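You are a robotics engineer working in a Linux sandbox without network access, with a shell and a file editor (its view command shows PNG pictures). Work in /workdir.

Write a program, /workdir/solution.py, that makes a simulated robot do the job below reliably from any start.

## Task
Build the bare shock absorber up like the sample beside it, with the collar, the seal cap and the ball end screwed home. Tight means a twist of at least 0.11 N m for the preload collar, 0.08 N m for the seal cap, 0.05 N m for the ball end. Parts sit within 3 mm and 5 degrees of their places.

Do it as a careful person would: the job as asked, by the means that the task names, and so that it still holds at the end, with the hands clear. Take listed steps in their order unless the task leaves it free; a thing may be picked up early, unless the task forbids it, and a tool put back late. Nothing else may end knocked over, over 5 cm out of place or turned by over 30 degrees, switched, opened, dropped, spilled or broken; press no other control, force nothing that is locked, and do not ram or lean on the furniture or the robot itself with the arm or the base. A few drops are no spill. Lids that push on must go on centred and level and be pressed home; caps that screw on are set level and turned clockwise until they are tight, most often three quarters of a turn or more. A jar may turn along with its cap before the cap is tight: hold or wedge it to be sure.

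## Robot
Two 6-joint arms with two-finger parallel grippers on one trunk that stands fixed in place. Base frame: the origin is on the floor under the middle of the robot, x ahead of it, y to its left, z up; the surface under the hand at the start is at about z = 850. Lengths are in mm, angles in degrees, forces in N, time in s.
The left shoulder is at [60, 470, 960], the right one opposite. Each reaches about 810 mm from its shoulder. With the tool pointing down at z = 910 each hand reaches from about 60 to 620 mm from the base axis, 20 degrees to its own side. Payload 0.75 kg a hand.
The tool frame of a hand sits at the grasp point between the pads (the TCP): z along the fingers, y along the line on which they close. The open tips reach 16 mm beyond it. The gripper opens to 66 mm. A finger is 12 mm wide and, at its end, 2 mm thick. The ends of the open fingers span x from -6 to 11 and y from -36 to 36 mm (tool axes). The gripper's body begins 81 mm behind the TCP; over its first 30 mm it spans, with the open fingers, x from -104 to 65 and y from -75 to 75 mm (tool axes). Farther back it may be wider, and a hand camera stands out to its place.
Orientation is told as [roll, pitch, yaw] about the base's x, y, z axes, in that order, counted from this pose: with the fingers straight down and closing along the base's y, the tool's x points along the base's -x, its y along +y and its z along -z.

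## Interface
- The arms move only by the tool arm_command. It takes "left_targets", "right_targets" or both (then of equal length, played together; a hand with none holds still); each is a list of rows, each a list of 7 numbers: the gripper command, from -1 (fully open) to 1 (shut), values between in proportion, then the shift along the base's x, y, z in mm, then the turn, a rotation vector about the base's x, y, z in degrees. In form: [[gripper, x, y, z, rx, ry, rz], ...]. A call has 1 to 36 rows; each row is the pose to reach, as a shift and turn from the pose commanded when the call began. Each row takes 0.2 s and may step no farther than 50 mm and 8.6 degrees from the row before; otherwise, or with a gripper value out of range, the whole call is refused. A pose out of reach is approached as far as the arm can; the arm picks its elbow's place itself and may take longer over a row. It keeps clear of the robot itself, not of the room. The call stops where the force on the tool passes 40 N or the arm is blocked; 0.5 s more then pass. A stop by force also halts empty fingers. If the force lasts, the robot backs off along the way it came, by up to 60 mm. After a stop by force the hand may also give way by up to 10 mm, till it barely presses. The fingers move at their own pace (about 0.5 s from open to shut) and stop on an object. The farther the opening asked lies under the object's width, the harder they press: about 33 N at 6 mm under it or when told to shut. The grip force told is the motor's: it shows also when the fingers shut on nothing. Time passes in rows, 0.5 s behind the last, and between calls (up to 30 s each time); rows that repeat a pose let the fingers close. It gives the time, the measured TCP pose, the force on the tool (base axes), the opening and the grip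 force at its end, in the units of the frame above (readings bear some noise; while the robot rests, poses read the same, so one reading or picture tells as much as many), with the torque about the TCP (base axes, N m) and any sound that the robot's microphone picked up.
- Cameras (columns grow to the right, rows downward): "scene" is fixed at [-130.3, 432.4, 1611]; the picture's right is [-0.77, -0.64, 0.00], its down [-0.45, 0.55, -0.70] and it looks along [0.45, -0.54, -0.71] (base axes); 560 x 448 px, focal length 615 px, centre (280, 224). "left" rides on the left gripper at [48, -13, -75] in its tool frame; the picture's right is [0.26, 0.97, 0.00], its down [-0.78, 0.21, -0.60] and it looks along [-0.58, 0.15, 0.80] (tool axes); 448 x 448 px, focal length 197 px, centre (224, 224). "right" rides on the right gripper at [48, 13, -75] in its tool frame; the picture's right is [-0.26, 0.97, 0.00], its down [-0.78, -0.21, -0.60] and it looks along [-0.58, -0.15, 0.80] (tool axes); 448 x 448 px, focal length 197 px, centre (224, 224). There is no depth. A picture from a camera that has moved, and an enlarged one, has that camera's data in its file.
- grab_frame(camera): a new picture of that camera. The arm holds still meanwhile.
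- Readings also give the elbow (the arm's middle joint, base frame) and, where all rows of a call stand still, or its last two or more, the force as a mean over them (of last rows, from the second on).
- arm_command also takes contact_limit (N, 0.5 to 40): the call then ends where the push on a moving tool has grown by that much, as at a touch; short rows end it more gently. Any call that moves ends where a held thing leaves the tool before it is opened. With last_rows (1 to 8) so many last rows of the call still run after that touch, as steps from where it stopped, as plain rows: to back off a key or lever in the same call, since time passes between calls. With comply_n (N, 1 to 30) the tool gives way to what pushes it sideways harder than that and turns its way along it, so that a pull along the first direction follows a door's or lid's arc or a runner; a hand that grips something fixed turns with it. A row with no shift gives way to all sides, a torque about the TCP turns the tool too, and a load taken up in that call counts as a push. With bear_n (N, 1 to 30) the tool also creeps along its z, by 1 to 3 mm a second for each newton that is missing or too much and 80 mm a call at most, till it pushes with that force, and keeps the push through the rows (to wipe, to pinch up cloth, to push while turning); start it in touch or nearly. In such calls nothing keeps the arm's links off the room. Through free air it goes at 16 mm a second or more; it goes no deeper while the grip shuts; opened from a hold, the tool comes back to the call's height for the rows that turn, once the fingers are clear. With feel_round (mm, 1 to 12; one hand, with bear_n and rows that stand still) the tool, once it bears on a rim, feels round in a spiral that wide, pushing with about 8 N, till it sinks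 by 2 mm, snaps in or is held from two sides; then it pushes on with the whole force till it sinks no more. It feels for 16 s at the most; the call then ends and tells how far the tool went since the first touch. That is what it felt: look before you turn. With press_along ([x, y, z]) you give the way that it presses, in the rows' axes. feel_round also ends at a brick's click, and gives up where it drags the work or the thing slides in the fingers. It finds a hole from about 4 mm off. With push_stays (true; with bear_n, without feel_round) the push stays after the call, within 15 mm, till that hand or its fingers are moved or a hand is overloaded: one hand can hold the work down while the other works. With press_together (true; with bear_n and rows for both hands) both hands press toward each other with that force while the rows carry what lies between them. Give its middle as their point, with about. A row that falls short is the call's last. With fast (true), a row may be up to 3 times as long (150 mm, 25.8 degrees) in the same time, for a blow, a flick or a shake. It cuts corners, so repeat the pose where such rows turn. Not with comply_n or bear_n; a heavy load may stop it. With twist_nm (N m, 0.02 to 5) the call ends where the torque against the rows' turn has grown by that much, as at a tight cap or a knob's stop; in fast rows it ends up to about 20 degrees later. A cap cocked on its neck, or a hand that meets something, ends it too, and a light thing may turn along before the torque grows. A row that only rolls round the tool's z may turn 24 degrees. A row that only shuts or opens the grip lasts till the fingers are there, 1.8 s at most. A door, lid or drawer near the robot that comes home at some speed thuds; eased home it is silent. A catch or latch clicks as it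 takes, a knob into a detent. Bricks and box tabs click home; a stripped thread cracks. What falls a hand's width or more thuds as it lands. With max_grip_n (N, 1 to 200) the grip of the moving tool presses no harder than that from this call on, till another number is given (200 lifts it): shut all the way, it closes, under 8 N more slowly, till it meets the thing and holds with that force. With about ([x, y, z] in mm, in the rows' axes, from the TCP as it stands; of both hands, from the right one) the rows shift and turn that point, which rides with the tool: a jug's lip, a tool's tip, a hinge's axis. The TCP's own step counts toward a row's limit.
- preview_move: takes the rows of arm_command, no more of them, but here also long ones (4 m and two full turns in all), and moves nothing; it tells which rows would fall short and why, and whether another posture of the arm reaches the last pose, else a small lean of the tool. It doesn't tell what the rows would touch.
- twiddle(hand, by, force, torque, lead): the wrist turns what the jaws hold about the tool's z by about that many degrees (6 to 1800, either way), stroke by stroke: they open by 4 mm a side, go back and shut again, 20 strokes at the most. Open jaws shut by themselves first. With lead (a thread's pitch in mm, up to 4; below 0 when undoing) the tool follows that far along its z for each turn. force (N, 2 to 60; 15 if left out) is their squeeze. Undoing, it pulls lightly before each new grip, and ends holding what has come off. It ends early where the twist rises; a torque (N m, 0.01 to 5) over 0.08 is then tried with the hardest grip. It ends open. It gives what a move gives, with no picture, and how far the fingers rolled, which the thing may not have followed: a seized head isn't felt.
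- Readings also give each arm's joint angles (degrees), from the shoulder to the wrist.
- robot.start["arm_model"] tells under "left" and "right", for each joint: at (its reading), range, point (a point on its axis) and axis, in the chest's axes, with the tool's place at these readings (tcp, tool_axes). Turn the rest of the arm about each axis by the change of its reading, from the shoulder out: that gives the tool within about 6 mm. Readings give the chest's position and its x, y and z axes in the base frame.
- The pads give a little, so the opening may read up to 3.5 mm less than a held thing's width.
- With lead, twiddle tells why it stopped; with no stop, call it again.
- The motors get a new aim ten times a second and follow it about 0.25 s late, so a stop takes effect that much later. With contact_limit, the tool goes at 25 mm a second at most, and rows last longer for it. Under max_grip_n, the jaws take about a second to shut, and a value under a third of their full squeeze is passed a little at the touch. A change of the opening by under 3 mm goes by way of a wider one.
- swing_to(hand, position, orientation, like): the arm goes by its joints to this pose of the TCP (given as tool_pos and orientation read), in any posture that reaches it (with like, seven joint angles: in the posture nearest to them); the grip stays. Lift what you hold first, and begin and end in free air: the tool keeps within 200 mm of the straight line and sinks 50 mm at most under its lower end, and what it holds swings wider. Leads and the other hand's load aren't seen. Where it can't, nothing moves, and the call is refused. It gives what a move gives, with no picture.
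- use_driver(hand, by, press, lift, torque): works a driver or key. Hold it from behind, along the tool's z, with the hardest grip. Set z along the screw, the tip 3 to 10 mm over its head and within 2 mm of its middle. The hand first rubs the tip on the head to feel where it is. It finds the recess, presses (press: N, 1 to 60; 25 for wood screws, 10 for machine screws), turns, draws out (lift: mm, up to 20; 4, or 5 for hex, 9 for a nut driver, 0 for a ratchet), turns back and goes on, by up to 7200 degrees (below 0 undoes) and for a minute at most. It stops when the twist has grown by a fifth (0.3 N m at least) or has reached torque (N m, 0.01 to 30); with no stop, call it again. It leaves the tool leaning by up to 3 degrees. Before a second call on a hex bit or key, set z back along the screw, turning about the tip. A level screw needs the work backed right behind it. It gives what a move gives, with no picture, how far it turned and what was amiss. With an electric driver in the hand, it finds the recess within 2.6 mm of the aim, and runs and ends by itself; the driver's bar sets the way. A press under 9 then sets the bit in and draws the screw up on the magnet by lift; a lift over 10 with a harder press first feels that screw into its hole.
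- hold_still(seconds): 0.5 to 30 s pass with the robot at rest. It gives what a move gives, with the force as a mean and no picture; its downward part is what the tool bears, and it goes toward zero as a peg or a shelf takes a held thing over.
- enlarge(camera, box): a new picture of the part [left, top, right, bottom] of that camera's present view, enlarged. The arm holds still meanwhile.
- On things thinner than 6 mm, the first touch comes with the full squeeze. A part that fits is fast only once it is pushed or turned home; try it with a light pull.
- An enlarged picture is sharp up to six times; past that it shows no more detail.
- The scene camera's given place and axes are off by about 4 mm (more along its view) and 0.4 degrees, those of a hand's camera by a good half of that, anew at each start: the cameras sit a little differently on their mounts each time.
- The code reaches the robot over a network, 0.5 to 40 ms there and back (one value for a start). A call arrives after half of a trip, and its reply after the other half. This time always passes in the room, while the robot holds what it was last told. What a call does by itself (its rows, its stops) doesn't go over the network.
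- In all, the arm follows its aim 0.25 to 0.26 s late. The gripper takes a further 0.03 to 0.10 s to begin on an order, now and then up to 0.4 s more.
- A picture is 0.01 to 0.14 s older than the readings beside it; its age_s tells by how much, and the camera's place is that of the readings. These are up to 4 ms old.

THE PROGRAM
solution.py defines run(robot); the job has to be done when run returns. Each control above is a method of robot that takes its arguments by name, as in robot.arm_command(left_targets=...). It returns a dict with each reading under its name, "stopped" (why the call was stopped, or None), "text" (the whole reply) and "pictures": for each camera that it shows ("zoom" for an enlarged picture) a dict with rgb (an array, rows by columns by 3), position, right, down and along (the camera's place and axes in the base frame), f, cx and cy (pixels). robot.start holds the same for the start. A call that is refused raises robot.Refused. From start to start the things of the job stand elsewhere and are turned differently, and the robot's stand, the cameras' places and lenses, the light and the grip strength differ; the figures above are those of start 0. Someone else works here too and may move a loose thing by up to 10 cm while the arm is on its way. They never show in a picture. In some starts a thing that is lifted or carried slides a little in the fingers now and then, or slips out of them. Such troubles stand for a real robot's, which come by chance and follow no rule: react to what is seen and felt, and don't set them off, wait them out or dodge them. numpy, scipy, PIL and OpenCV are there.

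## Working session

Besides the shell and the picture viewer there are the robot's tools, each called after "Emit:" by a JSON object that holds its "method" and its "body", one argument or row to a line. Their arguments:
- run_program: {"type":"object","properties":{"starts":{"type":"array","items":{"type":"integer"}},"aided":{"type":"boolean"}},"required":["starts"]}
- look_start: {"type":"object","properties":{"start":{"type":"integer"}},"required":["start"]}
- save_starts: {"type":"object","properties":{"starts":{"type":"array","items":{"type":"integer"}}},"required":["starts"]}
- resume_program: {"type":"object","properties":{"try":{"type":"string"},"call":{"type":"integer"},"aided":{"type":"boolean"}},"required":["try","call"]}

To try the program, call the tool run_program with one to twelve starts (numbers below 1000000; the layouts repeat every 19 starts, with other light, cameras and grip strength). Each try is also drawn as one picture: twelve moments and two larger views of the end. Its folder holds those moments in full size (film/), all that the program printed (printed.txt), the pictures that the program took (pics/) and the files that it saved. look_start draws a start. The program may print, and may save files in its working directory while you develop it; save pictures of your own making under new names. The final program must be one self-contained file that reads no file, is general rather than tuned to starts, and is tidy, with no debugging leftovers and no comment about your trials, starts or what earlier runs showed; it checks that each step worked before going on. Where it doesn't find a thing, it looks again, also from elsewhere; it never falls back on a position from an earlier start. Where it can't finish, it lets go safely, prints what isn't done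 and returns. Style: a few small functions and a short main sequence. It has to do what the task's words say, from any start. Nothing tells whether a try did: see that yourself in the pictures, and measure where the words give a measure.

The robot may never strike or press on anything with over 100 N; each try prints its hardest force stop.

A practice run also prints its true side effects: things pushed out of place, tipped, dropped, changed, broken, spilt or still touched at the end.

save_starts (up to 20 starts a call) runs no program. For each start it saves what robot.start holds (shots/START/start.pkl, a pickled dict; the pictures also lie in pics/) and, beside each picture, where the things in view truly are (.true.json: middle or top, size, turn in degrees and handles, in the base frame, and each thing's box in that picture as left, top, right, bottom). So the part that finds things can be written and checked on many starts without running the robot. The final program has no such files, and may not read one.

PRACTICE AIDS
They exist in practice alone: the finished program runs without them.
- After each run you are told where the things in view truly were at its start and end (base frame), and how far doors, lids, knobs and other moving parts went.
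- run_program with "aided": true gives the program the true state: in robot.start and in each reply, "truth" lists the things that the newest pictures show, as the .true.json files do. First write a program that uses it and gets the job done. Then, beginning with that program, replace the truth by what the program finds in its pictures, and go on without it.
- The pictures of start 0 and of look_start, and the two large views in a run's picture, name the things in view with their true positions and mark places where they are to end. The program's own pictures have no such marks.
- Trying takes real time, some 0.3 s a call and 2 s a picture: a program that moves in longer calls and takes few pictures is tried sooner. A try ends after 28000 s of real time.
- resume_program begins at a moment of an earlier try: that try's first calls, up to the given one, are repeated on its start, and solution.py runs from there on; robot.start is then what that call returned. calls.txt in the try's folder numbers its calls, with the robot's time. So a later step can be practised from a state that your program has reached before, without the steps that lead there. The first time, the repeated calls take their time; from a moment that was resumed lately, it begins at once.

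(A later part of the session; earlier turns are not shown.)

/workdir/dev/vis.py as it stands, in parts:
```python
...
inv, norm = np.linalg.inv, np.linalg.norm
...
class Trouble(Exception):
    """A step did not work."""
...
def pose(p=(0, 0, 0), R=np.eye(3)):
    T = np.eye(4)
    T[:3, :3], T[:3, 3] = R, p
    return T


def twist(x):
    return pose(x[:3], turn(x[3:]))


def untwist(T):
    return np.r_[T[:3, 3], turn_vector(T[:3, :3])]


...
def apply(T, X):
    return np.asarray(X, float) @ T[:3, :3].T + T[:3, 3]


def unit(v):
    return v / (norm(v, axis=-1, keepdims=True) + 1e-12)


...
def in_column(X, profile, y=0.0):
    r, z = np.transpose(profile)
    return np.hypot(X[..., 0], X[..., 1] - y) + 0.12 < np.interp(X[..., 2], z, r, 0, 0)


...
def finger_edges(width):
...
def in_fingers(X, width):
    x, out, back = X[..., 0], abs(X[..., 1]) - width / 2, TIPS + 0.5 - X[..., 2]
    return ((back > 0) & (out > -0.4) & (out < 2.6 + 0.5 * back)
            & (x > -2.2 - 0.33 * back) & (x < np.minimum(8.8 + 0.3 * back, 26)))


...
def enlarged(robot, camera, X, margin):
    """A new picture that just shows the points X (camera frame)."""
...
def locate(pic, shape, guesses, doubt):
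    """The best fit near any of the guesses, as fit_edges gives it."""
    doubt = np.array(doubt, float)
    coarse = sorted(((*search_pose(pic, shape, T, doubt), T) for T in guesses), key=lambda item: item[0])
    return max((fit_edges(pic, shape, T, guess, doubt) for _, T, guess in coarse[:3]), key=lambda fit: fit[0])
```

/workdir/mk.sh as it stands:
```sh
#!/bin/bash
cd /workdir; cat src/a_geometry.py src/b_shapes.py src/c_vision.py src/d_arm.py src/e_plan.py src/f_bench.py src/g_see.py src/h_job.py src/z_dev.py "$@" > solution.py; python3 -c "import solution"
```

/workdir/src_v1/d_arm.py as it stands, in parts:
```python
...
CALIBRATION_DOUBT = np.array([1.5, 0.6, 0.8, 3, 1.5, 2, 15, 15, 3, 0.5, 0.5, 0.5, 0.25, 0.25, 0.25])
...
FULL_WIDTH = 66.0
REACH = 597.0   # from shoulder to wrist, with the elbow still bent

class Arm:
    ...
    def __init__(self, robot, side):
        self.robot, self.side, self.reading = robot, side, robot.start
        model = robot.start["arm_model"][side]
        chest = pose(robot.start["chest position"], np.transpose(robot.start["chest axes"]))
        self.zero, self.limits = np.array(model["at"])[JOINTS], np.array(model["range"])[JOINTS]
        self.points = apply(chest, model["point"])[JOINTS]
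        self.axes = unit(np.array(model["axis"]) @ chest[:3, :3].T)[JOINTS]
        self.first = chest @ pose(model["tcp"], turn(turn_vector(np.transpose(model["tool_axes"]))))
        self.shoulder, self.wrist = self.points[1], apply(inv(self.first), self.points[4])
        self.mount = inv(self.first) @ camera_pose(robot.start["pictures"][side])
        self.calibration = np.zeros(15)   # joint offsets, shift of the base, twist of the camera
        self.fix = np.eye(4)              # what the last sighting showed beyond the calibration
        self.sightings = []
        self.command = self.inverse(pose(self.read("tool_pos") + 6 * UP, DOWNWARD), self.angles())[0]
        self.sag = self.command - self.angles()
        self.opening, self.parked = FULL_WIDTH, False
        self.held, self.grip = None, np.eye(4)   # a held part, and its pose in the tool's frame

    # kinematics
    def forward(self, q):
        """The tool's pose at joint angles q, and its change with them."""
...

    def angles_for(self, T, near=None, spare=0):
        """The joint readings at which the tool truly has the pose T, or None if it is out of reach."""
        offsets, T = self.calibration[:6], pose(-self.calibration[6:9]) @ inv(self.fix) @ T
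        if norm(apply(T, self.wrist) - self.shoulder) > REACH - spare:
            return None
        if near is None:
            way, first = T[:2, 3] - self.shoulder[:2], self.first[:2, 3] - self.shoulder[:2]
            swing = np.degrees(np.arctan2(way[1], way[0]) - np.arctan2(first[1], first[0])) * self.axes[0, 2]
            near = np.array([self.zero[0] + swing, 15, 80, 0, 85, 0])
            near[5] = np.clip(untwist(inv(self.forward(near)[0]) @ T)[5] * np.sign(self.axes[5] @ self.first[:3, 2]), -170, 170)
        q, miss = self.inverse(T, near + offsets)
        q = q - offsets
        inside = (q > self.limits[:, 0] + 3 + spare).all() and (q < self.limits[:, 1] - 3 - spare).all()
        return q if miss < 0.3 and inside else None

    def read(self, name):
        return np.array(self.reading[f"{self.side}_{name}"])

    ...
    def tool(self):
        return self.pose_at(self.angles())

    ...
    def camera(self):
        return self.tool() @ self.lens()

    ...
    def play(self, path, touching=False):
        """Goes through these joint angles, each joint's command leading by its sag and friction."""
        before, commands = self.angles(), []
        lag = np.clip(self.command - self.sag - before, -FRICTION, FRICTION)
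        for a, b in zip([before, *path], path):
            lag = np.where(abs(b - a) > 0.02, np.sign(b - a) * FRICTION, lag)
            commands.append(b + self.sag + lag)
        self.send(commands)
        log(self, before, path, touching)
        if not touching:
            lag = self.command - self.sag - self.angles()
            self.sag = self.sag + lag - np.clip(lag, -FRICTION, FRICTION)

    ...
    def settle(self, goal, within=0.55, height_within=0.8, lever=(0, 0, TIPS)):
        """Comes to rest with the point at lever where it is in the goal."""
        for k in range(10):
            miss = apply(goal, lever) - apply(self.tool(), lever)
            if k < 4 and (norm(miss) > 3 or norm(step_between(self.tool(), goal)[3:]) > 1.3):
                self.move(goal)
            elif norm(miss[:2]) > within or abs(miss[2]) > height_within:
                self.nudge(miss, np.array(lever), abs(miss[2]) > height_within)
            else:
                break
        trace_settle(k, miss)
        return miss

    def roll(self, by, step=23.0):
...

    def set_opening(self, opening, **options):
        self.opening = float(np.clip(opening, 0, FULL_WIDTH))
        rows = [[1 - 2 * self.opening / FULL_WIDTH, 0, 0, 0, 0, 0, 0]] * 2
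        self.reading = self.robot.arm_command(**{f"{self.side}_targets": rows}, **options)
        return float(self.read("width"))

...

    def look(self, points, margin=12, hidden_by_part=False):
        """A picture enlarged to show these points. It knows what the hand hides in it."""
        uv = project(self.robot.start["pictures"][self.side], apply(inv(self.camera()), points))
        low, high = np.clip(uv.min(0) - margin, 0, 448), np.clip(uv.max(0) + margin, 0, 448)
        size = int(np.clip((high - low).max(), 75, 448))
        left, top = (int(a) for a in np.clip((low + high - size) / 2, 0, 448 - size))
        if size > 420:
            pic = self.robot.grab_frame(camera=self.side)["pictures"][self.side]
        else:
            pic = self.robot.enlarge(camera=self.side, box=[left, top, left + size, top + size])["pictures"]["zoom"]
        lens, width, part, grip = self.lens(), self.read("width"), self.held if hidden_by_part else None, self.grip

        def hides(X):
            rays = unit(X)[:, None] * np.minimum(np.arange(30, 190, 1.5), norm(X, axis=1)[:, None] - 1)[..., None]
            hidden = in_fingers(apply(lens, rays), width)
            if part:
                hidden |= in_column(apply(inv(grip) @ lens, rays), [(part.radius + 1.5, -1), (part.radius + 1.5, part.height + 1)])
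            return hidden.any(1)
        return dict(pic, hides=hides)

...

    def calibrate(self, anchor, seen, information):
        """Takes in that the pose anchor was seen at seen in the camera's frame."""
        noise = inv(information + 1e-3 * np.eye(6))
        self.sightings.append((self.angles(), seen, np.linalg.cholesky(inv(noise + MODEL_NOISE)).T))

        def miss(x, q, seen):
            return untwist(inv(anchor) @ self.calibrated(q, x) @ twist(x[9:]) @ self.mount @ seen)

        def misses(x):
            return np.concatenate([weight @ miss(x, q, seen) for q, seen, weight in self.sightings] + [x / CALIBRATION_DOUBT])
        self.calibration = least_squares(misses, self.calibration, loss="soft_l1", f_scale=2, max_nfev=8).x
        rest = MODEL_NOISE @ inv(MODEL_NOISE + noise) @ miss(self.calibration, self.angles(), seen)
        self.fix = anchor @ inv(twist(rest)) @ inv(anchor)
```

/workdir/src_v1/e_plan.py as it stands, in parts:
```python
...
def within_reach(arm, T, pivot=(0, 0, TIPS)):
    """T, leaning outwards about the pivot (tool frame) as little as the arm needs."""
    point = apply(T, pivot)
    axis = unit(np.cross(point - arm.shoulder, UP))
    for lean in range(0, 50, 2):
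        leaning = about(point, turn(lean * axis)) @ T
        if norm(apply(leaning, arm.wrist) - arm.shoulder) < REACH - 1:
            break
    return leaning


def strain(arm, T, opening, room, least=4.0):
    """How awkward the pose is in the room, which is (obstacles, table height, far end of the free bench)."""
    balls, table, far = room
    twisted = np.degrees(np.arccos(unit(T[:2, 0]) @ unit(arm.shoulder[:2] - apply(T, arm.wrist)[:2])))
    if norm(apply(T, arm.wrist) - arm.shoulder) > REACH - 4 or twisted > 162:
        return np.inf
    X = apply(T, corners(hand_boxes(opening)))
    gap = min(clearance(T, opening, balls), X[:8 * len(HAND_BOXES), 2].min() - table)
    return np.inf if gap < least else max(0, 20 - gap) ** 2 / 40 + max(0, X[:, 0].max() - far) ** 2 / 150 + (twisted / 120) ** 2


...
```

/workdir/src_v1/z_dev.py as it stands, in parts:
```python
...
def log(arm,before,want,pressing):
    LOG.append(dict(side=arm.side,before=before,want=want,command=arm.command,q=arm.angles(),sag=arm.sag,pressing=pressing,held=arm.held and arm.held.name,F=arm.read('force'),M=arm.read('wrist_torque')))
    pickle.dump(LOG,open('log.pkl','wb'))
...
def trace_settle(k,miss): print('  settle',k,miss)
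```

```bash
cd /workdir && cat src/g_see.py src/h_job.py src/z_dev.py
```

```text
def sight_stand(bench,arm,doubt=(4,4,1)):
    S=bench.stand; shape=lambda eye:stand_shape(eye,bench.mounted)
    pic=arm.look(apply(S,[[-32,-47,0],[32,-47,0],[-32,142,0],[32,142,0],[0,0,140],[0,95,150]]),hidden_by_part=True)
    E=inv(arm.camera())@S; T=search_pose(pic,shape,E,*doubt); T,share,H=fit_edges([pic],shape,T)
    trace('stand',arm,pic,T,shape,share,untwist(inv(E@pose(134*UP))@T@pose(134*UP)))
    if share>.5:
        A=np.eye(6); A[:3,3:]=np.radians(134*np.array([[0,-1,0],[1,0,0],[0,0,0]]))
        arm.calibrate(S@pose(134*UP),T@pose(134*UP),A.T@H@A)
def see_part(arm,part,P,doubt):
    pic=arm.look(apply(P,np.vstack([circle(part.radius+doubt,z,8) for z in (0,part.height)])[:,:3]),4)
    E=inv(arm.camera())@P
    if part in (SPRING,BALL): T,share=E,0
    else: T=search_pose(pic,part.shape,E,doubt/2,1,.3); T,share,H=fit_edges([pic],part.shape,T,E,(5,5,.3,.2,.2,.1))
    trace('table '+part.name,arm,pic,T,part.shape,share,untwist(inv(E)@T)); return pose([*(arm.camera()@T)[:2,3],P[2,3]])
def see_held(arm,part):
    pic=arm.look(apply(arm.tool()@arm.grip,np.vstack([circle(part.radius+2,z,8) for z in (0,part.height)])[:,:3]),4)
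    E=inv(arm.lens())@arm.grip
    if part in (SPRING,BALL): T,share=E,0
    else: T=search_pose(pic,part.shape,E,1,1,1); T,share,H=fit_edges([pic],part.shape,T,E,(1,1,.3,.2,.5,.1),(1,.7,.5,.4,.3,.2,.2)); arm.grip=arm.lens()@T
    trace('held '+part.name,arm,pic,T,part.shape,share,untwist(inv(E)@T),'grip',arm.grip[:3,3],arm.grip[:3,2]*57.3)
def see_mounted(bench,arm,part):
    P=raised(bench.stand,part.seat); pic=arm.look(apply(P,np.vstack([circle(part.radius+4,z,8) for z in (-4,part.height+8)])[:,:3]),4)
    trace('mounted '+part.name,arm,pic,inv(arm.camera())@P,part.shape,0)
def prepare(bench,arm):
    if arm.sightings: return
    S=bench.stand; way=S[:2,3]-arm.shoulder[:2]; yaw=np.degrees(np.arctan2(way[1],way[0]))
    for k,(d,dy) in enumerate((([-20,50,250],0),([-10,0,175],-50),([-20,60,175],60))):
        bench.travel(arm,pose(S[:3,3]+d+TIPS*UP,turn((yaw/2+dy)*UP)@DOWNWARD))
        if k==0: arm.find_fingers()
        sight_stand(bench,arm,(18,10,3) if k==0 else (4,4,1))
    print('cal',arm.calibration)
def survey(bench):
    th={t['name']:t for t in bench.robot.start['truth']}
    bench.stand=pose([*(np.array(th['radio transmitter']['centre'][:2])-[235,202] if 'radio transmitter' in th else (325,-270)),850]); ORIGIN[:]=bench.stand[:3,3]
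    bench.loose={p:pose([*th[p.name]['centre'][:2],850]) for p in PARTS}; bench.far=max(P[0,3] for P in bench.loose.values())+25
# ---------------------------------------------------------------- the job

LEANS = (0, 8, -8, 16, -16, 24, -24, 32, -32)
THREAD = 3.0   # how far a screwed part goes down its thread


def gates(part):
    """The heights at which the part has to be aimed on its way down."""
    return {COLLAR: (TIP_Z + 3, 82.5), SPACER: (TIP_Z + 3, 82.5), SPRING: (TIP_Z + 3, 94.0)}.get(part, (TIP_Z + 2.5,))


def mounting_yaw(bench, arm, part, grip):
    places = [raised(bench.stand, z) for z in (gates(part)[-1] + 2, part.seat + THREAD)]
    return best_yaw(arm, places, grip, 2 * part.radius + 9, bench.room(part, mounting=True))


def choose_grasp(bench, part):
    """The arm, yaw and grip to take the part with, and whether it can be mounted from that grasp."""
    options, room = [], bench.room(part)
    for arm in bench.arms:
        for lean in LEANS:
            grip = grip_for(part, lean)
            cost, yaw = best_yaw(arm, [bench.loose[part]], grip, 2 * part.radius + 16, room)
            if cost < np.inf:
                cost += (lean / 10) ** 2 + 3 * (not arm.sightings)
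                options += [(cost + mounting_yaw(bench, arm, part, grip)[0], arm, yaw, grip, True),
                            (cost + 12, arm, yaw, grip, False)]
    if not options:
        raise Trouble(f"no hand gets at the {part.name}")
    best = min(options, key=lambda option: option[0]); print('GRASP',part.name,best[0],best[1].side,best[2],np.degrees(np.arcsin(best[3][0,2])),best[4])
    return best[1:]


def take(bench, arm, part, yaw, grip):
    arm.opening = 2 * part.radius + 16
    T = holding(bench.loose[part], yaw, grip)
    bench.travel(arm, T)
    trace('scan',arm,arm.robot.grab_frame(camera=arm.side)['pictures'][arm.side],inv(arm.camera())@bench.loose[part],part.shape,0)
    arm.move(within_reach(arm, raised(T, part.height - part.hold + 25)))
    P = see_part(arm, part, bench.loose[part], 6)
    T = holding(P, yaw, grip)
    arm.move(raised(T, 6), pace=12)
    arm.settle(T, 0.8, 0.7)
    width = arm.set_opening(0, max_grip_n=200); tell(arm,part.name,'shut')
    if not 2 * part.radius - 5 < width < 2 * part.radius + 2:
        raise Trouble(f"the fingers missed the {part.name}")
    arm.held, arm.grip = part, inv(arm.tool()) @ P @ pose(R=turn(yaw * UP))
    arm.grip[1, 3] = 0
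    del bench.loose[part]


def put_down(bench, arm, part):
    """Sets the held part on a free spot near the stand, from where it is easily taken."""
    options, room = [], bench.room(part)
    for x in (-90, -45, 0, 45):
        for y in range(-190, 300, 40):
            P = pose(apply(bench.stand, [x, y, 0]))
            gap = (norm(room[0][:, :2] - P[:2, 3], axis=1) - room[0][:, 3]).min()
            if gap > part.radius + 30:
                builder = min(bench.arms, key=lambda a: norm(a.shoulder - bench.stand[:3, 3]))
                cost, yaw = best_yaw(arm, [P], arm.grip, 2 * part.radius + 12, room)
                again = min(best_yaw(builder, [P], grip_for(part, lean), 2 * part.radius + 16, room)[0] for lean in (0, 16))
                options.append((cost + 2 * again + norm(P[:2, 3] - arm.tool()[:2, 3]) / 100, yaw, P))
    cost, yaw, P = min(options, key=lambda option: option[0])
    T = holding(P, yaw, arm.grip)
    bench.travel(arm, T)
    arm.move(raised(T, 8)); arm.settle(raised(T, 3), 2, 1.5)
    arm.move(raised(T, -0.5), pace=2, touching=True)
    arm.set_opening(2 * part.radius + 12)
    arm.held, bench.loose[part] = None, P


def put_on(bench, arm, part):
    cost, yaw = mounting_yaw(bench, arm, part, arm.grip)

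    def at(z):
        return within_reach(arm, holding(raised(bench.stand, z), yaw, arm.grip), arm.grip[:3, 3])
    bench.travel(arm, at(gates(part)[0]))
    sight_stand(bench, arm)
    see_held(arm, part)
    for gate in gates(part):
        arm.move(at(gate + 5), pace=12)
        if gate == gates(part)[-1]: arm.settle(at(gate), lever=arm.grip[:3, 3])
    arm.move(at(gate - 9), pace=2, touching=True); tell(arm,part.name,'through')
    see_held(arm, part)
    low = part.seat + (THREAD + 0.5 if part.tight else 0.5)
    arm.move(at(low + 4), pace=6, touching=True)
    arm.move(at(low), pace=2, touching=True); tell(arm,part.name,'low %.1f'%((arm.tool()@arm.grip)[2,3]-850))
    arm.set_opening(2 * part.radius + 9); tell(arm,part.name,'open')
    arm.held = None


def stroke_plan(bench, arm, part):
    """The least lean, and the yaws from and to which the hand can turn the part with it."""
    P, room = raised(bench.stand, part.seat + THREAD), bench.room(part, mounting=True)
    for lean in range(0, 30, 3):
        grip, runs = grip_for(part, lean), [[]]
        way = P[:2, 3] - arm.shoulder[:2]
        for yaw in np.degrees(np.arctan2(way[1], way[0])) + np.arange(155, -160, -5):
            if strain(arm, holding(P, yaw, grip), 2 * part.radius + 9, room, 2.0) < np.inf:
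                runs[-1].append(yaw)
            else:
                runs.append([])
        longest = max(runs, key=len)
        if len(longest) > 16:
            return lean, longest[0], longest[-1]
    raise Trouble(f"the {arm.side} arm cannot turn the {part.name}")


def screw(bench, arm, part):
    lean, first, last = stroke_plan(bench, arm, part); print('STROKES',lean,first,last)
    grip, wide, turned = grip_for(part, lean), 2 * part.radius + 9, 0
    def at(yaw, z):
        return holding(raised(bench.stand, max(z, 37.4)), yaw, grip)
    def turn_to(a, b, z):
        if lean == 0: arm.roll(b - a)
        else: arm.play([arm.angles_for(at(yaw, z)) for yaw in np.linspace(a, b, int(abs(b - a) / 7) + 2)[1:]], touching=True)
    z = part.seat + THREAD
    arm.move(at(first, z))
    while turned < 1700:
        arm.settle(at(first, z), 0.8, 0.7)
        arm.set_opening(0, max_grip_n=14); tell(arm,part.name,'shut')
        if lean == 0: arm.press(1.5)
        stops = np.linspace(first, last, int((first - last) / 75) + 2)
        for a, b in zip(stops, stops[1:]):
            turn_to(a, b, z); turned += a - b; tell(arm,part.name,'turned %d'%turned)
            t = truth(arm.reading, part.name)
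            if turned > 700 and t and t['yaw'] == seen: break
            seen = t and t['yaw']
        else:
            arm.set_opening(wide); z = part.seat + max(0, THREAD - turned / 360); turn_to(last, first, z); continue
        arm.set_opening(wide); turn_to(b, first, z); arm.settle(at(first, z), 0.8, 0.7); arm.set_opening(0, max_grip_n=200)
        for by in (1,1,1,2,3,6,12):
            arm.roll(-by); tell(arm,part.name,'tight')
        break
    arm.set_opening(wide)


def run(robot):
    bench = Bench(robot); survey(bench)
    for part in PARTS:
        while True:
            arm, yaw, grip, direct = choose_grasp(bench, part)
            if not arm.sightings: prepare(bench, arm); continue
            take(bench, arm, part, yaw, grip)
            if direct: break
            put_down(bench, arm, part)
        put_on(bench, arm, part)
        if part.tight: screw(bench, arm, part)
        bench.mounted.append(part)
        bench.travel(arm, pose(bench.stand[:3,3]+[-30,0,150],DOWNWARD)); sight_stand(bench,arm); see_mounted(bench,arm,part); tell(arm,part.name,'DONE')
import pickle, time
np.set_printoptions(precision=2, suppress=True, linewidth=200)
TRACE=[]
def draw(pic, T, shape, col=(0,255,0), im=None):
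    im = pic['rgb'].copy() if im is None else im
    for u, v in in_picture(pic, T, shape(inv(T)[:3, 3]))[1]: im[int(v):int(v)+2, int(u)] = col
    return im
def trace(tag, arm, pic, T, shape, share, *more):
    n=len(TRACE); TRACE.append(tag)
    print(f'[{n}] t={arm.reading["clock"]:.0f} {tag} {arm.side[0]} share {share:.2f}', *more)
    cv2.imwrite(f't{n:03d}.jpg', draw(pic,T,shape)[:,:,::-1],[cv2.IMWRITE_JPEG_QUALITY,88])
    pickle.dump(dict(tag=tag,side=arm.side,T=T,lens=arm.lens(),tool=arm.tool(),width=float(arm.read('width')),grip=arm.grip,held=arm.held and arm.held.name,share=share,pic={k:v for k,v in pic.items() if k not in('hides','smooth','distances')}),open(f't{n:03d}.pkl','wb'))
def truth(r,name):
    return next((t for t in r.get('truth',[]) if t['name']==name),None)
LOG=[]
def log(arm,before,want,pressing):
    LOG.append(dict(side=arm.side,before=before,want=want,command=arm.command,q=arm.angles(),sag=arm.sag,pressing=pressing,held=arm.held and arm.held.name,F=arm.read('force'),M=arm.read('wrist_torque')))
    pickle.dump(LOG,open('log.pkl','wb'))
def tell(arm,name=None,tag=''):
    r=arm.reading; t=truth(r,name) if name else None
    print(tag,'tips',(arm.tool()@[0,0,TIPS,1])[:3]-ORIGIN,'tilt %.1f'%(180-tilt_of(arm.tool())),'F',arm.read('force').round(),'Mz',arm.read('wrist_torque')[2],'lag6 %.1f'%(arm.command-arm.angles())[5],'w',arm.read('width'),arm.read('grip_force'),(t['centre'],t['yaw'],t['tilt']) if t else '',
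      *[l for l in r['text'].split('\n') if not l.startswith(('left_','right_','clock','chest','left joints','right joints'))])
ORIGIN=np.zeros(3)
def trace_settle(k,miss): print('  settle',k,miss)
```

View /workdir/start0/pics/000_scene.png

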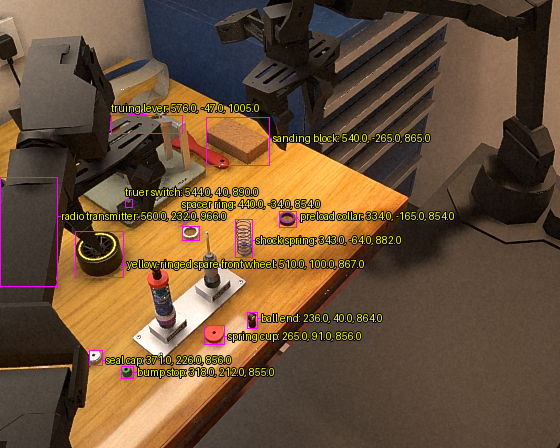

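```bash
cd /workdir && cat dev/data.py dev/test_find.py dev/show.py dev/layouts.py src/exp2.py; ls runs; ls shots/0 shots/0/pics; cat shots/0/pics/*scene*.true.json | head -c 3500
```

```text
import pickle,glob,sys
sys.path.insert(0,'/workdir'); sys.path.insert(0,'/workdir/dev')
def views(pattern,tag):
    out=[]
    for f in sorted(glob.glob(f'/workdir/runs/{pattern}/t[0-9]*.pkl')):
        v=pickle.load(open(f,'rb'))
        if v['tag'].startswith(tag) and '014_start31' not in f: v['file']=f; v['name']=f.split('/')[-2].split('start')[1]+':'+f[-7:-4]; out.append(v)
    return out
from data import *; from vis import *; import time,layouts
np.set_printoptions(precision=2,suppress=True,linewidth=200)
def add_hides(v):
    lens,width=v['lens'],v['width']
    def hides(X):
        rays=unit(X)[:,None]*np.minimum(np.arange(30,190,1.5),norm(X,axis=1)[:,None]-1)[...,None]
        return in_fingers(apply(lens,rays),width).any(1)
    v['pic']['hides']=hides
def spun(part): return [pose(R=turn(a*UP)) for a in part.spins]
if __name__=='__main__':
  true={p:[] for p in PARTS}; false={p:[] for p in PARTS}; t0=time.time()
  for v in views('014*','tile'):
    add_hides(v); tr=pickle.load(open(v['file'][:-8]+'truth.pkl','rb')); cam=v['tool']@v['lens']; pic=v['pic']
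    ray=cam[:3,:3]@[(224-pic['cx'])/pic['f'],(224-pic['cy'])/pic['f'],1]; c=cam[:3,3]+ray*(850-cam[2,3])/ray[2]
    places=c+np.mgrid[-170:170:1.,-170:170:1.,0:1].reshape(3,-1).T
    for p in PARTS:
        P=np.array([*tr['truth'][p.name]['centre'][:2],850]); E=inv(cam)@pose(P); e=p.shape(inv(E)[:3,3]); shown=len(in_picture(pic,E,e)[0])/len(e)
        f=likely_poses(pic,cam,p,spun(p),places,2.5)
        t=[c for c,Q in f if norm(Q[:3,3]-P)<5]; o=[(c,Q) for c,Q in f if norm(Q[:3,3]-P)>12]
        if shown>.9: true[p].append((round(float(t[0]),2) if t else 9,v['name']))
        if o: false[p].append((round(float(o[0][0]),2),v['name']))
  for p in PARTS: print(p.name,'\n  true',len(true[p]),sorted(true[p])[::-1][:4],'median',np.median([a for a,_ in true[p]]),'\n  false',sorted(false[p])[:5])
  print(time.time()-t0)
import sys,glob,cv2
sys.path.insert(0,'/workdir/dev')
from sheet import sheet
# usage: show.py rundir cols size item...   item: N -> tNNN.jpg ; pN -> pics/N_*.png ; last
d,cols,size=sys.argv[1],int(sys.argv[2]),int(sys.argv[3]); fs=[]
d=glob.glob('/workdir/runs/'+d+'*')[0]
for a in sys.argv[4:]:
    if a=='last': fs.append(sorted(glob.glob(d+'/pics/*.png'))[-1])
    elif a[0]=='l': fs.append(sorted(glob.glob(d+'/pics/*.png'))[-int(a[1:])])
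    elif a[0]=='p': fs.append(glob.glob(d+'/pics/%03d_*.png'%int(a[1:]))[0])
    elif a[0]=='f': fs.append(d+'/'+a[1:])
    else: fs.append(d+'/t%03d.jpg'%int(a))
sheet([cv2.imread(f) for f in fs],cols,path='/workdir/dev/v.png',size=(size,size),labels=sys.argv[4:],rgb=False)
import json,glob,numpy as np,pickle
names=['preload collar','spacer ring','seal cap','bump stop','shock spring','spring cup','ball end']
rough=json.load(open('/workdir/dev/rough.json'))
def things(s):
    th={}
    for f in glob.glob(f'/workdir/shots/{s}/pics/*.true.json')+glob.glob(f'/workdir/shots/{s}/*.true.json'):
        d=json.load(open(f)); d=d if isinstance(d,list) else d.get('things',d)
        for t in d: th[t['name']]=t
    return th
def stand(s):
    th=things(s)
    for n,o in (('radio transmitter',(235,202)),('yellow-ringed spare front wheel',(185,70)),('tyre truer',(275,-100))):
        if n in th: return np.array(th[n]['centre'][:2])-o
    return np.array((375,-120.))
if __name__=='__main__':
    allrel={}
    for s in range(19):
        th=things(s); ref=stand(s)
        print(s,ref,' '.join('(%4d,%4d)'%tuple(np.array(th[n]['centre'][:2])-ref) if n in th else '(   ?,   ?)' for n in names))
        for n,t in th.items():
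            if n not in names and s!=7: allrel.setdefault(n,[]).append((*(np.array(t['centre'])-[*ref,850]),*t.get('size',[0,0,0]),t.get('yaw',0) or 0))
    for n,v in allrel.items():
        v=np.array(v,float); 
        if np.hypot(*np.median(v,0)[:2])<480: print(n,len(v),np.median(v,0).round(),np.ptp(v,0).round()[[0,1,6]])
    print(list(things(7)))
def lookout(arm, target, height, aside=0):
    way=target-arm.shoulder; yaw=np.degrees(np.arctan2(way[1],way[0]))
    T=pose(target,turn(yaw/2*UP)@turn([aside,0,0])@DOWNWARD)@pose([0,0,-height-TIPS])
    return within_reach(arm,T,(0,0,height+TIPS))
def run(robot):
    bench=Bench(robot); survey(bench); S=bench.stand
    th={t['name']:t for t in robot.start['truth']}
    pickle.dump(dict(stand=S,truth=th),open('truth.pkl','wb'))
    sc=robot.start['pictures']['scene']; C=camera_pose(sc)
    uv=project(sc,apply(inv(C)@S,[[-32,-47,0],[32,-47,0],[-32,142,0],[32,142,0],[0,0,140],[0,95,150]])); lo,hi=uv.min(0)-15,uv.max(0)+15; size=int((hi-lo).max()); l,t=(int(a) for a in np.clip((lo+hi-size)/2,0,[560-size,448-size]))
    pic=robot.enlarge(camera='scene',box=[l,t,l+size,t+size])['pictures']['zoom']
    trace('scene',bench.arms[0],pic,inv(C)@S,stand_shape,0)
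    arm=min(bench.arms,key=lambda a:norm(a.shoulder-S[:3,3])); prepare(bench,arm)
    for y in (-180,0,180,320):
        target=apply(S,[10,y,0])
        arm=min(bench.arms,key=lambda a:norm(a.shoulder-target)+150*(not a.sightings)); prepare(bench,arm)
        bench.travel(arm,lookout(arm,target,250))
        pic=arm.look(target+[[120,0,0],[-120,0,0],[0,120,0],[0,-120,0]],6)
        trace('tile',arm,pic,inv(arm.camera())@S,stand_shape,0)
        for part,P in bench.loose.items():
            E=inv(arm.camera())@P; uv=project(robot.start['pictures'][arm.side],E[:3,3])
            if norm(P[:3,3]-target)<260 and 15<uv[0]<433 and 15<uv[1]<190:
                pic=arm.look(apply(P,[[0,0,0],[0,0,part.height]]))
                trace('far '+part.name,arm,pic,E@pose(R=turn(th[part.name]['yaw']*UP)),part.shape,0)
    print('\n'*12)
002_start1
003_start17
004_start2
005_start2
006_start0
006_start17
007_start9
008_start9
009_start9
010_start9
011_start15
011_start9
013_start2
013_start5
013_start9
014_start20
014_start22
014_start24
014_start25
014_start27
014_start29
014_start31
014_start34
014_start35
014_start37
shots/0:
pics
start.pkl

shots/0/pics:
000_left.json
000_left.png
000_left.true.json
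000_right.json
000_right.png
000_right.true.json
000_scene.json
000_scene.png
000_scene.true.json
{"time_s": 0.0, "things": [{"name": "bump stop", "centre": [318.0, 212.0, 855.0], "size": [13.0, 13.0, 11.0], "yaw": -156.0, "tilt": 0, "foot_top_z": [850.0, 861.0], "box": [121, 366, 133, 378]}, {"name": "spacer ring", "centre": [440.0, -34.0, 854.0], "size": [27.0, 27.0, 8.0], "yaw": -117.0, "tilt": 0, "foot_top_z": [850.0, 858.0], "box": [182, 226, 199, 240]}, {"name": "shock spring", "centre": [343.0, -64.0, 882.0], "size": [24.0, 24.0, 65.0], "yaw": 111.0, "tilt": 0, "foot_top_z": [850.0, 915.0], "box": [235, 219, 252, 257]}, {"name": "spring cup", "centre": [265.0, 91.0, 856.0], "size": [27.0, 27.0, 12.0], "yaw": 45.0, "tilt": 0, "foot_top_z": [850.0, 862.0], "box": [204, 325, 224, 344]}, {"name": "preload collar", "centre": [334.0, -165.0, 854.0], "size": [28.0, 28.0, 9.0], "yaw": -164.0, "tilt": 0, "foot_top_z": [850.0, 859.0], "box": [279, 211, 296, 227]}, {"name": "seal cap", "centre": [371.0, 226.0, 856.0], "size": [19.0, 19.0, 12.0], "yaw": -62.0, "tilt": 0, "foot_top_z": [850.0, 861.0], "box": [89, 350, 102, 365]}, {"name": "ball end", "centre": [236.0, 40.0, 864.0], "size": [14.0, 11.0, 28.0], "yaw": -93.0, "tilt": 0, "foot_top_z": [850.0, 878.0], "box": [247, 312, 257, 328]}, {"name": "steering wheel", "centre": [516.0, 206.0, 1002.0], "handles": [[515.0, 206.0, 1002.0]], "moves": "turns", "axis": [1.0, 0.0, 0.0], "pivot": [530.0, 206.0, 1002.0], "now": 0.0, "shut_open": [0.0, 35.0]}, {"name": "steering trim knob", "centre": [557.0, 218.0, 1043.0], "handles": [[557.0, 218.0, 1045.0]], "moves": "turns", "axis": [0.0, 0.0, -1.0], "pivot": [557.0, 218.0, 1036.0], "now": -0.0, "shut_open": [-90.0, 90.0]}, {"name": "transmitter power switch", "centre": [557.0, 267.0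, 1042.0], "handles": [[557.0, 267.0, 1043.0]], "moves": "slides", "axis": [0.0, -1.0, 0.0], "now": 0.0, "shut_open": [0.0, 8.0]}, {"name": "radio transmitter", "centre": [560.0, 232.0, 966.0], "size": [134.0, 76.0, 232.0], "yaw": -90.0, "tilt": 0, "foot_top_z": [850.0, 1082.0], "box": [0, 177, 57, 286]}, {"name": "truing lever", "centre": [576.0, -47.0, 1005.0], "handles": [[576.0, 3.0, 1030.0]], "moves": "turns", "axis": [-1.0, 0.0, 0.0], "pivot": [576.0, -140.0, 963.0], "now": -0.0, "shut_open": [0.0, 28.0], "box": [111, 115, 182, 133]}, {"name": "yellow-ringed spare front wheel", "centre": [510.0, 100.0, 867.0], "size": [69.0, 69.0, 35.0], "yaw": -90.0, "tilt": 0, "foot_top_z": [850.0, 885.0], "box": [75, 231, 123, 277]}, {"name": "truer switch", "centre": [544.0, 4.0, 890.0], "handles": [[544.0, 4.0, 891.0]], "moves": "slides", "axis": [0.0, -1.0, 0.0], "now": 0.0, "shut_open": [0.0, 12.0], "box": [125, 199, 132, 207]}, {"name": "truer arbor", "centre": [583.0, -70.0, 920.0], "moves": "turns", "axis": [-1.0, 0.0, 0.0], "pivot": [569.0, -70.0, 920.0], "now": -0.0, "shut_open": [0.0, 360.0]}, {"name": "sanding block", "centre": [540.0, -265.0, 865.0], "size": [110.0, 62.0, 30.0], "yaw": 0.0, "tilt": 0, "foot_top_z": [850.0, 880.0], "box": [206, 117, 269, 165]}]}
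```

```bash
cd /workdir && python3 - <<'EOF'
import re
s=open('src/d_arm.py').read()
s=s.replace('''        self.held, self.grip = None, np.eye(4)   # a held part, and its pose in the tool's frame
''','''        self.held = None
        self.grip, self.spin = np.eye(4), np.eye(4)   # the held part's pose in the tool's frame is their product
''')
s=s.replace('''    def angles_for(self, T, near=None, spare=0):
        """The joint readings at which the tool truly has the pose T, or None if it is out of reach."""
        offsets, T = self.calibration[:6], pose(-self.calibration[6:9]) @ inv(self.fix) @ T
        if norm(apply(T, self.wrist) - self.shoulder) > REACH - spare:
            return None
''','''    def uncorrected(self, T):
        return pose(-self.calibration[6:9]) @ inv(self.fix) @ T

    def slack(self, T):
        """How much farther than to the pose T the arm could stretch."""
        return REACH - norm(apply(self.uncorrected(T), self.wrist) - self.shoulder)

    def angles_for(self, T, near=None, spare=0):
        """The joint readings at which the tool truly has the pose T, or None if it is out of reach."""
        if self.slack(T) < spare - 3:
            return None
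        offsets, T = self.calibration[:6], self.uncorrected(T)
''')
s=s.replace('''            near[5] = np.clip(untwist(inv(self.forward(near)[0]) @ T)[5] * np.sign(self.axes[5] @ self.first[:3, 2]), -170, 170)
''','''            roll = untwist(inv(self.forward(near)[0]) @ T)[5] * np.sign(self.axes[5] @ self.first[:3, 2])
            near[5] = np.clip(roll, -170, 170)
''')
s=s.replace("        log(self, before, path, touching)\n","").replace("        trace_settle(k, miss)\n        return miss\n","")
s=s.replace("REACH = 597.0 ","REACH = 595.0 ")
i=s.index("    def look(self"); j=s.index("    def calibrate(self")
s=s[:i]+'''    def look(self, points, margin=6, past_load=False):
        """A picture enlarged to show these points. It knows what the hand, and its load, hide in it."""
        lens, width, load, grip = self.lens(), self.read("width"), past_load and self.held, self.grip

        def hides(X):
            depths = np.minimum(np.arange(30, 190, 1.5), norm(X, axis=1)[:, None] - 1)
            rays = apply(lens, unit(X)[:, None] * depths[..., None])
            hidden = in_fingers(rays, width)
            if load:
                hidden |= in_column(apply(inv(grip), rays), [(load.radius + 1.5, z) for z in (-1, load.height + 1)])
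            return hidden.any(1)
        return dict(enlarged(self.robot, self.side, apply(inv(self.camera()), points), margin), hides=hides)

    def find_fingers(self):
        """Finds from the fingertips how the camera really sits on the hand."""
        edges = finger_edges(self.read("width"))
        pic = enlarged(self.robot, self.side, apply(inv(self.mount), edges[:, :3]), 12)
        share, T, _ = locate(pic, lambda eye: edges, [inv(self.mount)], (2.5, 2.5, 2.5, 0.05, 0.05, 0.05))
        if share < 0.6:
            raise Trouble(f"the {self.side} camera does not show the fingertips")
        self.mount = inv(T)

'''+s[j:]
s=s.replace('''        def misses(x):
            return np.concatenate([weight @ miss(x, q, seen) for q, seen, weight in self.sightings] + [x / CALIBRATION_DOUBT])
''','''        def misses(x):
            return np.r_[np.ravel([weight @ miss(x, q, seen) for q, seen, weight in self.sightings]), x / CALIBRATION_DOUBT]
''')
s=s.replace('''    def set_opening(self''','''    def twist(self):
        """The torque with which the wrist turns the hand clockwise, friction included."""
        return -self.read("wrist_torque") @ self.tool()[:3, 2]

    def set_opening(self''')
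open('src/d_arm.py','w').write(s)

s=open('src/e_plan.py').read()
s=s.replace("        if norm(apply(leaning, arm.wrist) - arm.shoulder) < REACH - 1:","        if arm.slack(leaning) > 0:")
s=s.replace("    if norm(apply(T, arm.wrist) - arm.shoulder) > REACH - 4 or twisted > 162:","    if arm.slack(T) < 2 or twisted > 162:")
s=s.replace('''    return np.inf if gap < least else max(0, 20 - gap) ** 2 / 40 + max(0, X[:, 0].max() - far) ** 2 / 150 + (twisted / 120) ** 2
''','''    if gap < least:
        return np.inf
    return max(0, 20 - gap) ** 2 / 40 + max(0, X[:, 0].max() - far) ** 2 / 150 + (twisted / 120) ** 2
''')
s=s.rstrip()+"\n\n\n"
open('src/e_plan.py','w').write(s)
EOF
grep -n "Mz" runs/013_start9/printed.txt | sed -n '1,24p' | cut -c1-220; cat dev/vis.py | head -5; ls dev
```

```text
11:shut tips [ 98.55 119.46   2.92] tilt 8.3 F [-5.  4. -0.] Mz -0.09 lag6 0.4 w 28.0 23.2 ([475.0, 200.0, 855.0], -85.0, 0)
15:through tips [ 0.94 -0.55 80.52] tilt 8.0 F [  7. -10.   3.] Mz -0.09 lag6 0.5 w 27.4 22.9 ([375.0, 80.0, 932.0], -15.0, 0)
17:low 42.8 tips [ 0.39 -0.76 45.21] tilt 7.5 F [-0. -1.  2.] Mz 0.05 lag6 -0.4 w 27.4 23.2 ([375.0, 80.0, 897.0], -15.0, 1)
18:open tips [ 0.51 -0.78 45.12] tilt 7.5 F [ 0. -1.  4.] Mz 0.07 lag6 -0.4 w 37.5 0.1 ([375.0, 80.0, 892.0], -15.0, 0)
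21:shut tips [ 0.08 -1.14 39.18] tilt 0.7 F [ 2. -2.  2.] Mz -0.03 lag6 0.1 w 28.1 12.3 ([375.0, 80.0, 892.0], -15.0, 0)
22:turned 67 tips [ 0.21 -0.66 38.72] tilt 0.8 F [ 2. -4.  5.] Mz 0.11 lag6 -0.4 w 28.1 12.7 ([375.0, 80.0, 891.0], -83.0, 0)
23:turned 135 tips [ 0.52 -0.36 38.54] tilt 0.8 F [ 5. -5.  5.] Mz 0.12 lag6 -0.5 w 28.1 12.3 ([375.0, 80.0, 891.0], -149.0, 0)
24:turned 202 tips [ 0.62 -0.48 38.23] tilt 0.9 F [ 4. -4.  4.] Mz 0.1 lag6 -0.4 w 28.1 12.3 ([375.0, 80.0, 891.0], 143.0, 0)
25:turned 270 tips [ 1.76 -1.11 38.87] tilt 1.3 F [ 7. -8.  3.] Mz 0.1 lag6 -0.2 w 28.1 12.5 ([375.0, 80.0, 891.0], 77.0, 0)
27:shut tips [ 0.53  0.15 39.7 ] tilt 0.4 F [ 3. -4.  8.] Mz 0.04 lag6 -0.0 w 27.9 12.0 ([375.0, 80.0, 891.0], 89.0, 0)
28:turned 337 tips [ 1.03 -0.51 39.12] tilt 0.7 F [-3.  2.  4.] Mz 0.09 lag6 -0.5 w 27.4 13.5 ([375.0, 80.0, 891.0], 27.0, 0)
29:turned 405 tips [ 0.55 -1.36 38.77] tilt 0.8 F [ 1. -2.  5.] Mz 0.1 lag6 -0.4 w 27.4 13.2 ([375.0, 80.0, 891.0], -41.0, 0)
30:turned 472 tips [-0.03 -1.24 38.5 ] tilt 0.7 F [ 3. -3.  8.] Mz 0.15 lag6 -0.5 w 27.4 12.7 ([375.0, 80.0, 890.0], -108.0, 0)
31:turned 540 tips [ 0.97 -0.98 38.9 ] tilt 1.0 F [ 6. -8.  9.] Mz 0.09 lag6 -0.5 w 27.4 13.6 ([375.0, 80.0, 890.0], -173.0, 0)
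33:shut tips [ 0.46 -0.07 40.85] tilt 0.3 F [-4.  5. -0.] Mz 0.09 lag6 -0.0 w 27.6 12.9 ([375.0, 80.0, 890.0], -173.0, 0)
34:turned 607 tips [ 0.87 -0.54 40.47] tilt 0.3 F [-1. -1.  7.] Mz 0.12 lag6 -0.3 w 27.6 13.1 ([375.0, 80.0, 890.0], 120.0, 0)
35:turned 675 tips [ 0.89 -1.28 40.11] tilt 0.3 F [ 1. -2.  8.] Mz 0.08 lag6 -0.5 w 27.4 12.4 ([375.0, 80.0, 890.0], 52.0, 0)
36:turned 742 tips [ 0.02 -1.12 39.66] tilt 0.3 F [-0. -2.  7.] Mz 0.07 lag6 -0.5 w 27.4 12.7 ([375.0, 80.0, 890.0], -16.0, 0)
37:turned 810 tips [-0.27 -0.59 39.55] tilt 0.3 F [-4.  2.  5.] Mz 0.1 lag6 -0.4 w 27.4 13.0 ([375.0, 80.0, 889.0], -84.0, 0)
39:shut tips [ 0.68 -0.22 40.27] tilt 0.4 F [ 4. -6.  1.] Mz 0.01 lag6 -0.2 w 27.4 13.5 ([375.0, 80.0, 889.0], -84.0, 0)
40:turned 877 tips [ 0.97 -0.61 39.98] tilt 0.7 F [ 5. -7.  6.] Mz 0.08 lag6 -0.2 w 27.4 13.1 ([375.0, 80.0, 889.0], -152.0, 0)
41:turned 945 tips [ 0.42 -1.03 39.64] tilt 0.7 F [ 3. -6.  3.] Mz 0.12 lag6 -0.6 w 27.4 12.3 ([375.0, 80.0, 889.0], 141.0, 0)
42:turned 1012 tips [-0.1  -0.8  39.32] tilt 0.6 F [-0. -1.  0.] Mz 0.1 lag6 -0.3 w 27.4 12.6 ([375.0, 80.0, 889.0], 74.0, 0)
43:turned 1080 tips [ 0.11 -0.48 39.33] tilt 0.6 F [ 3. -3.  3.] Mz 0.2 lag6 -0.5 w 27.4 13.5 ([375.0, 80.0, 889.0], 7.0, 0)
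"""Builds the bare shock absorber up like the sample beside it.

Lengths are in mm, angles in degrees; poses are 4 x 4 matrices. Things are
found by fitting edge models to the hand cameras' pictures, and every sighting
of the stand also calibrates the arm that took the picture.
an1.py
an2.py
an3.py
base.py
cal.pkl
col.py
data.py
fit2.py
fitfing.py
fitgen.py
fitparts.py
fitstand.py
geo.py
kin.py
kin_data.pkl
layouts.py
m1.py
m_left_0.png
m_left_1.png
m_right_0.png
m_right_1.png
m_scene_0.png
m_scene_1.png
mont.py
plan_test.py
rough.json
rough.py
sag.py
sheet.py
show.py
stand.pkl
test_find.py
trk.py
v.png
v1.png
v2.png
vis.py
```

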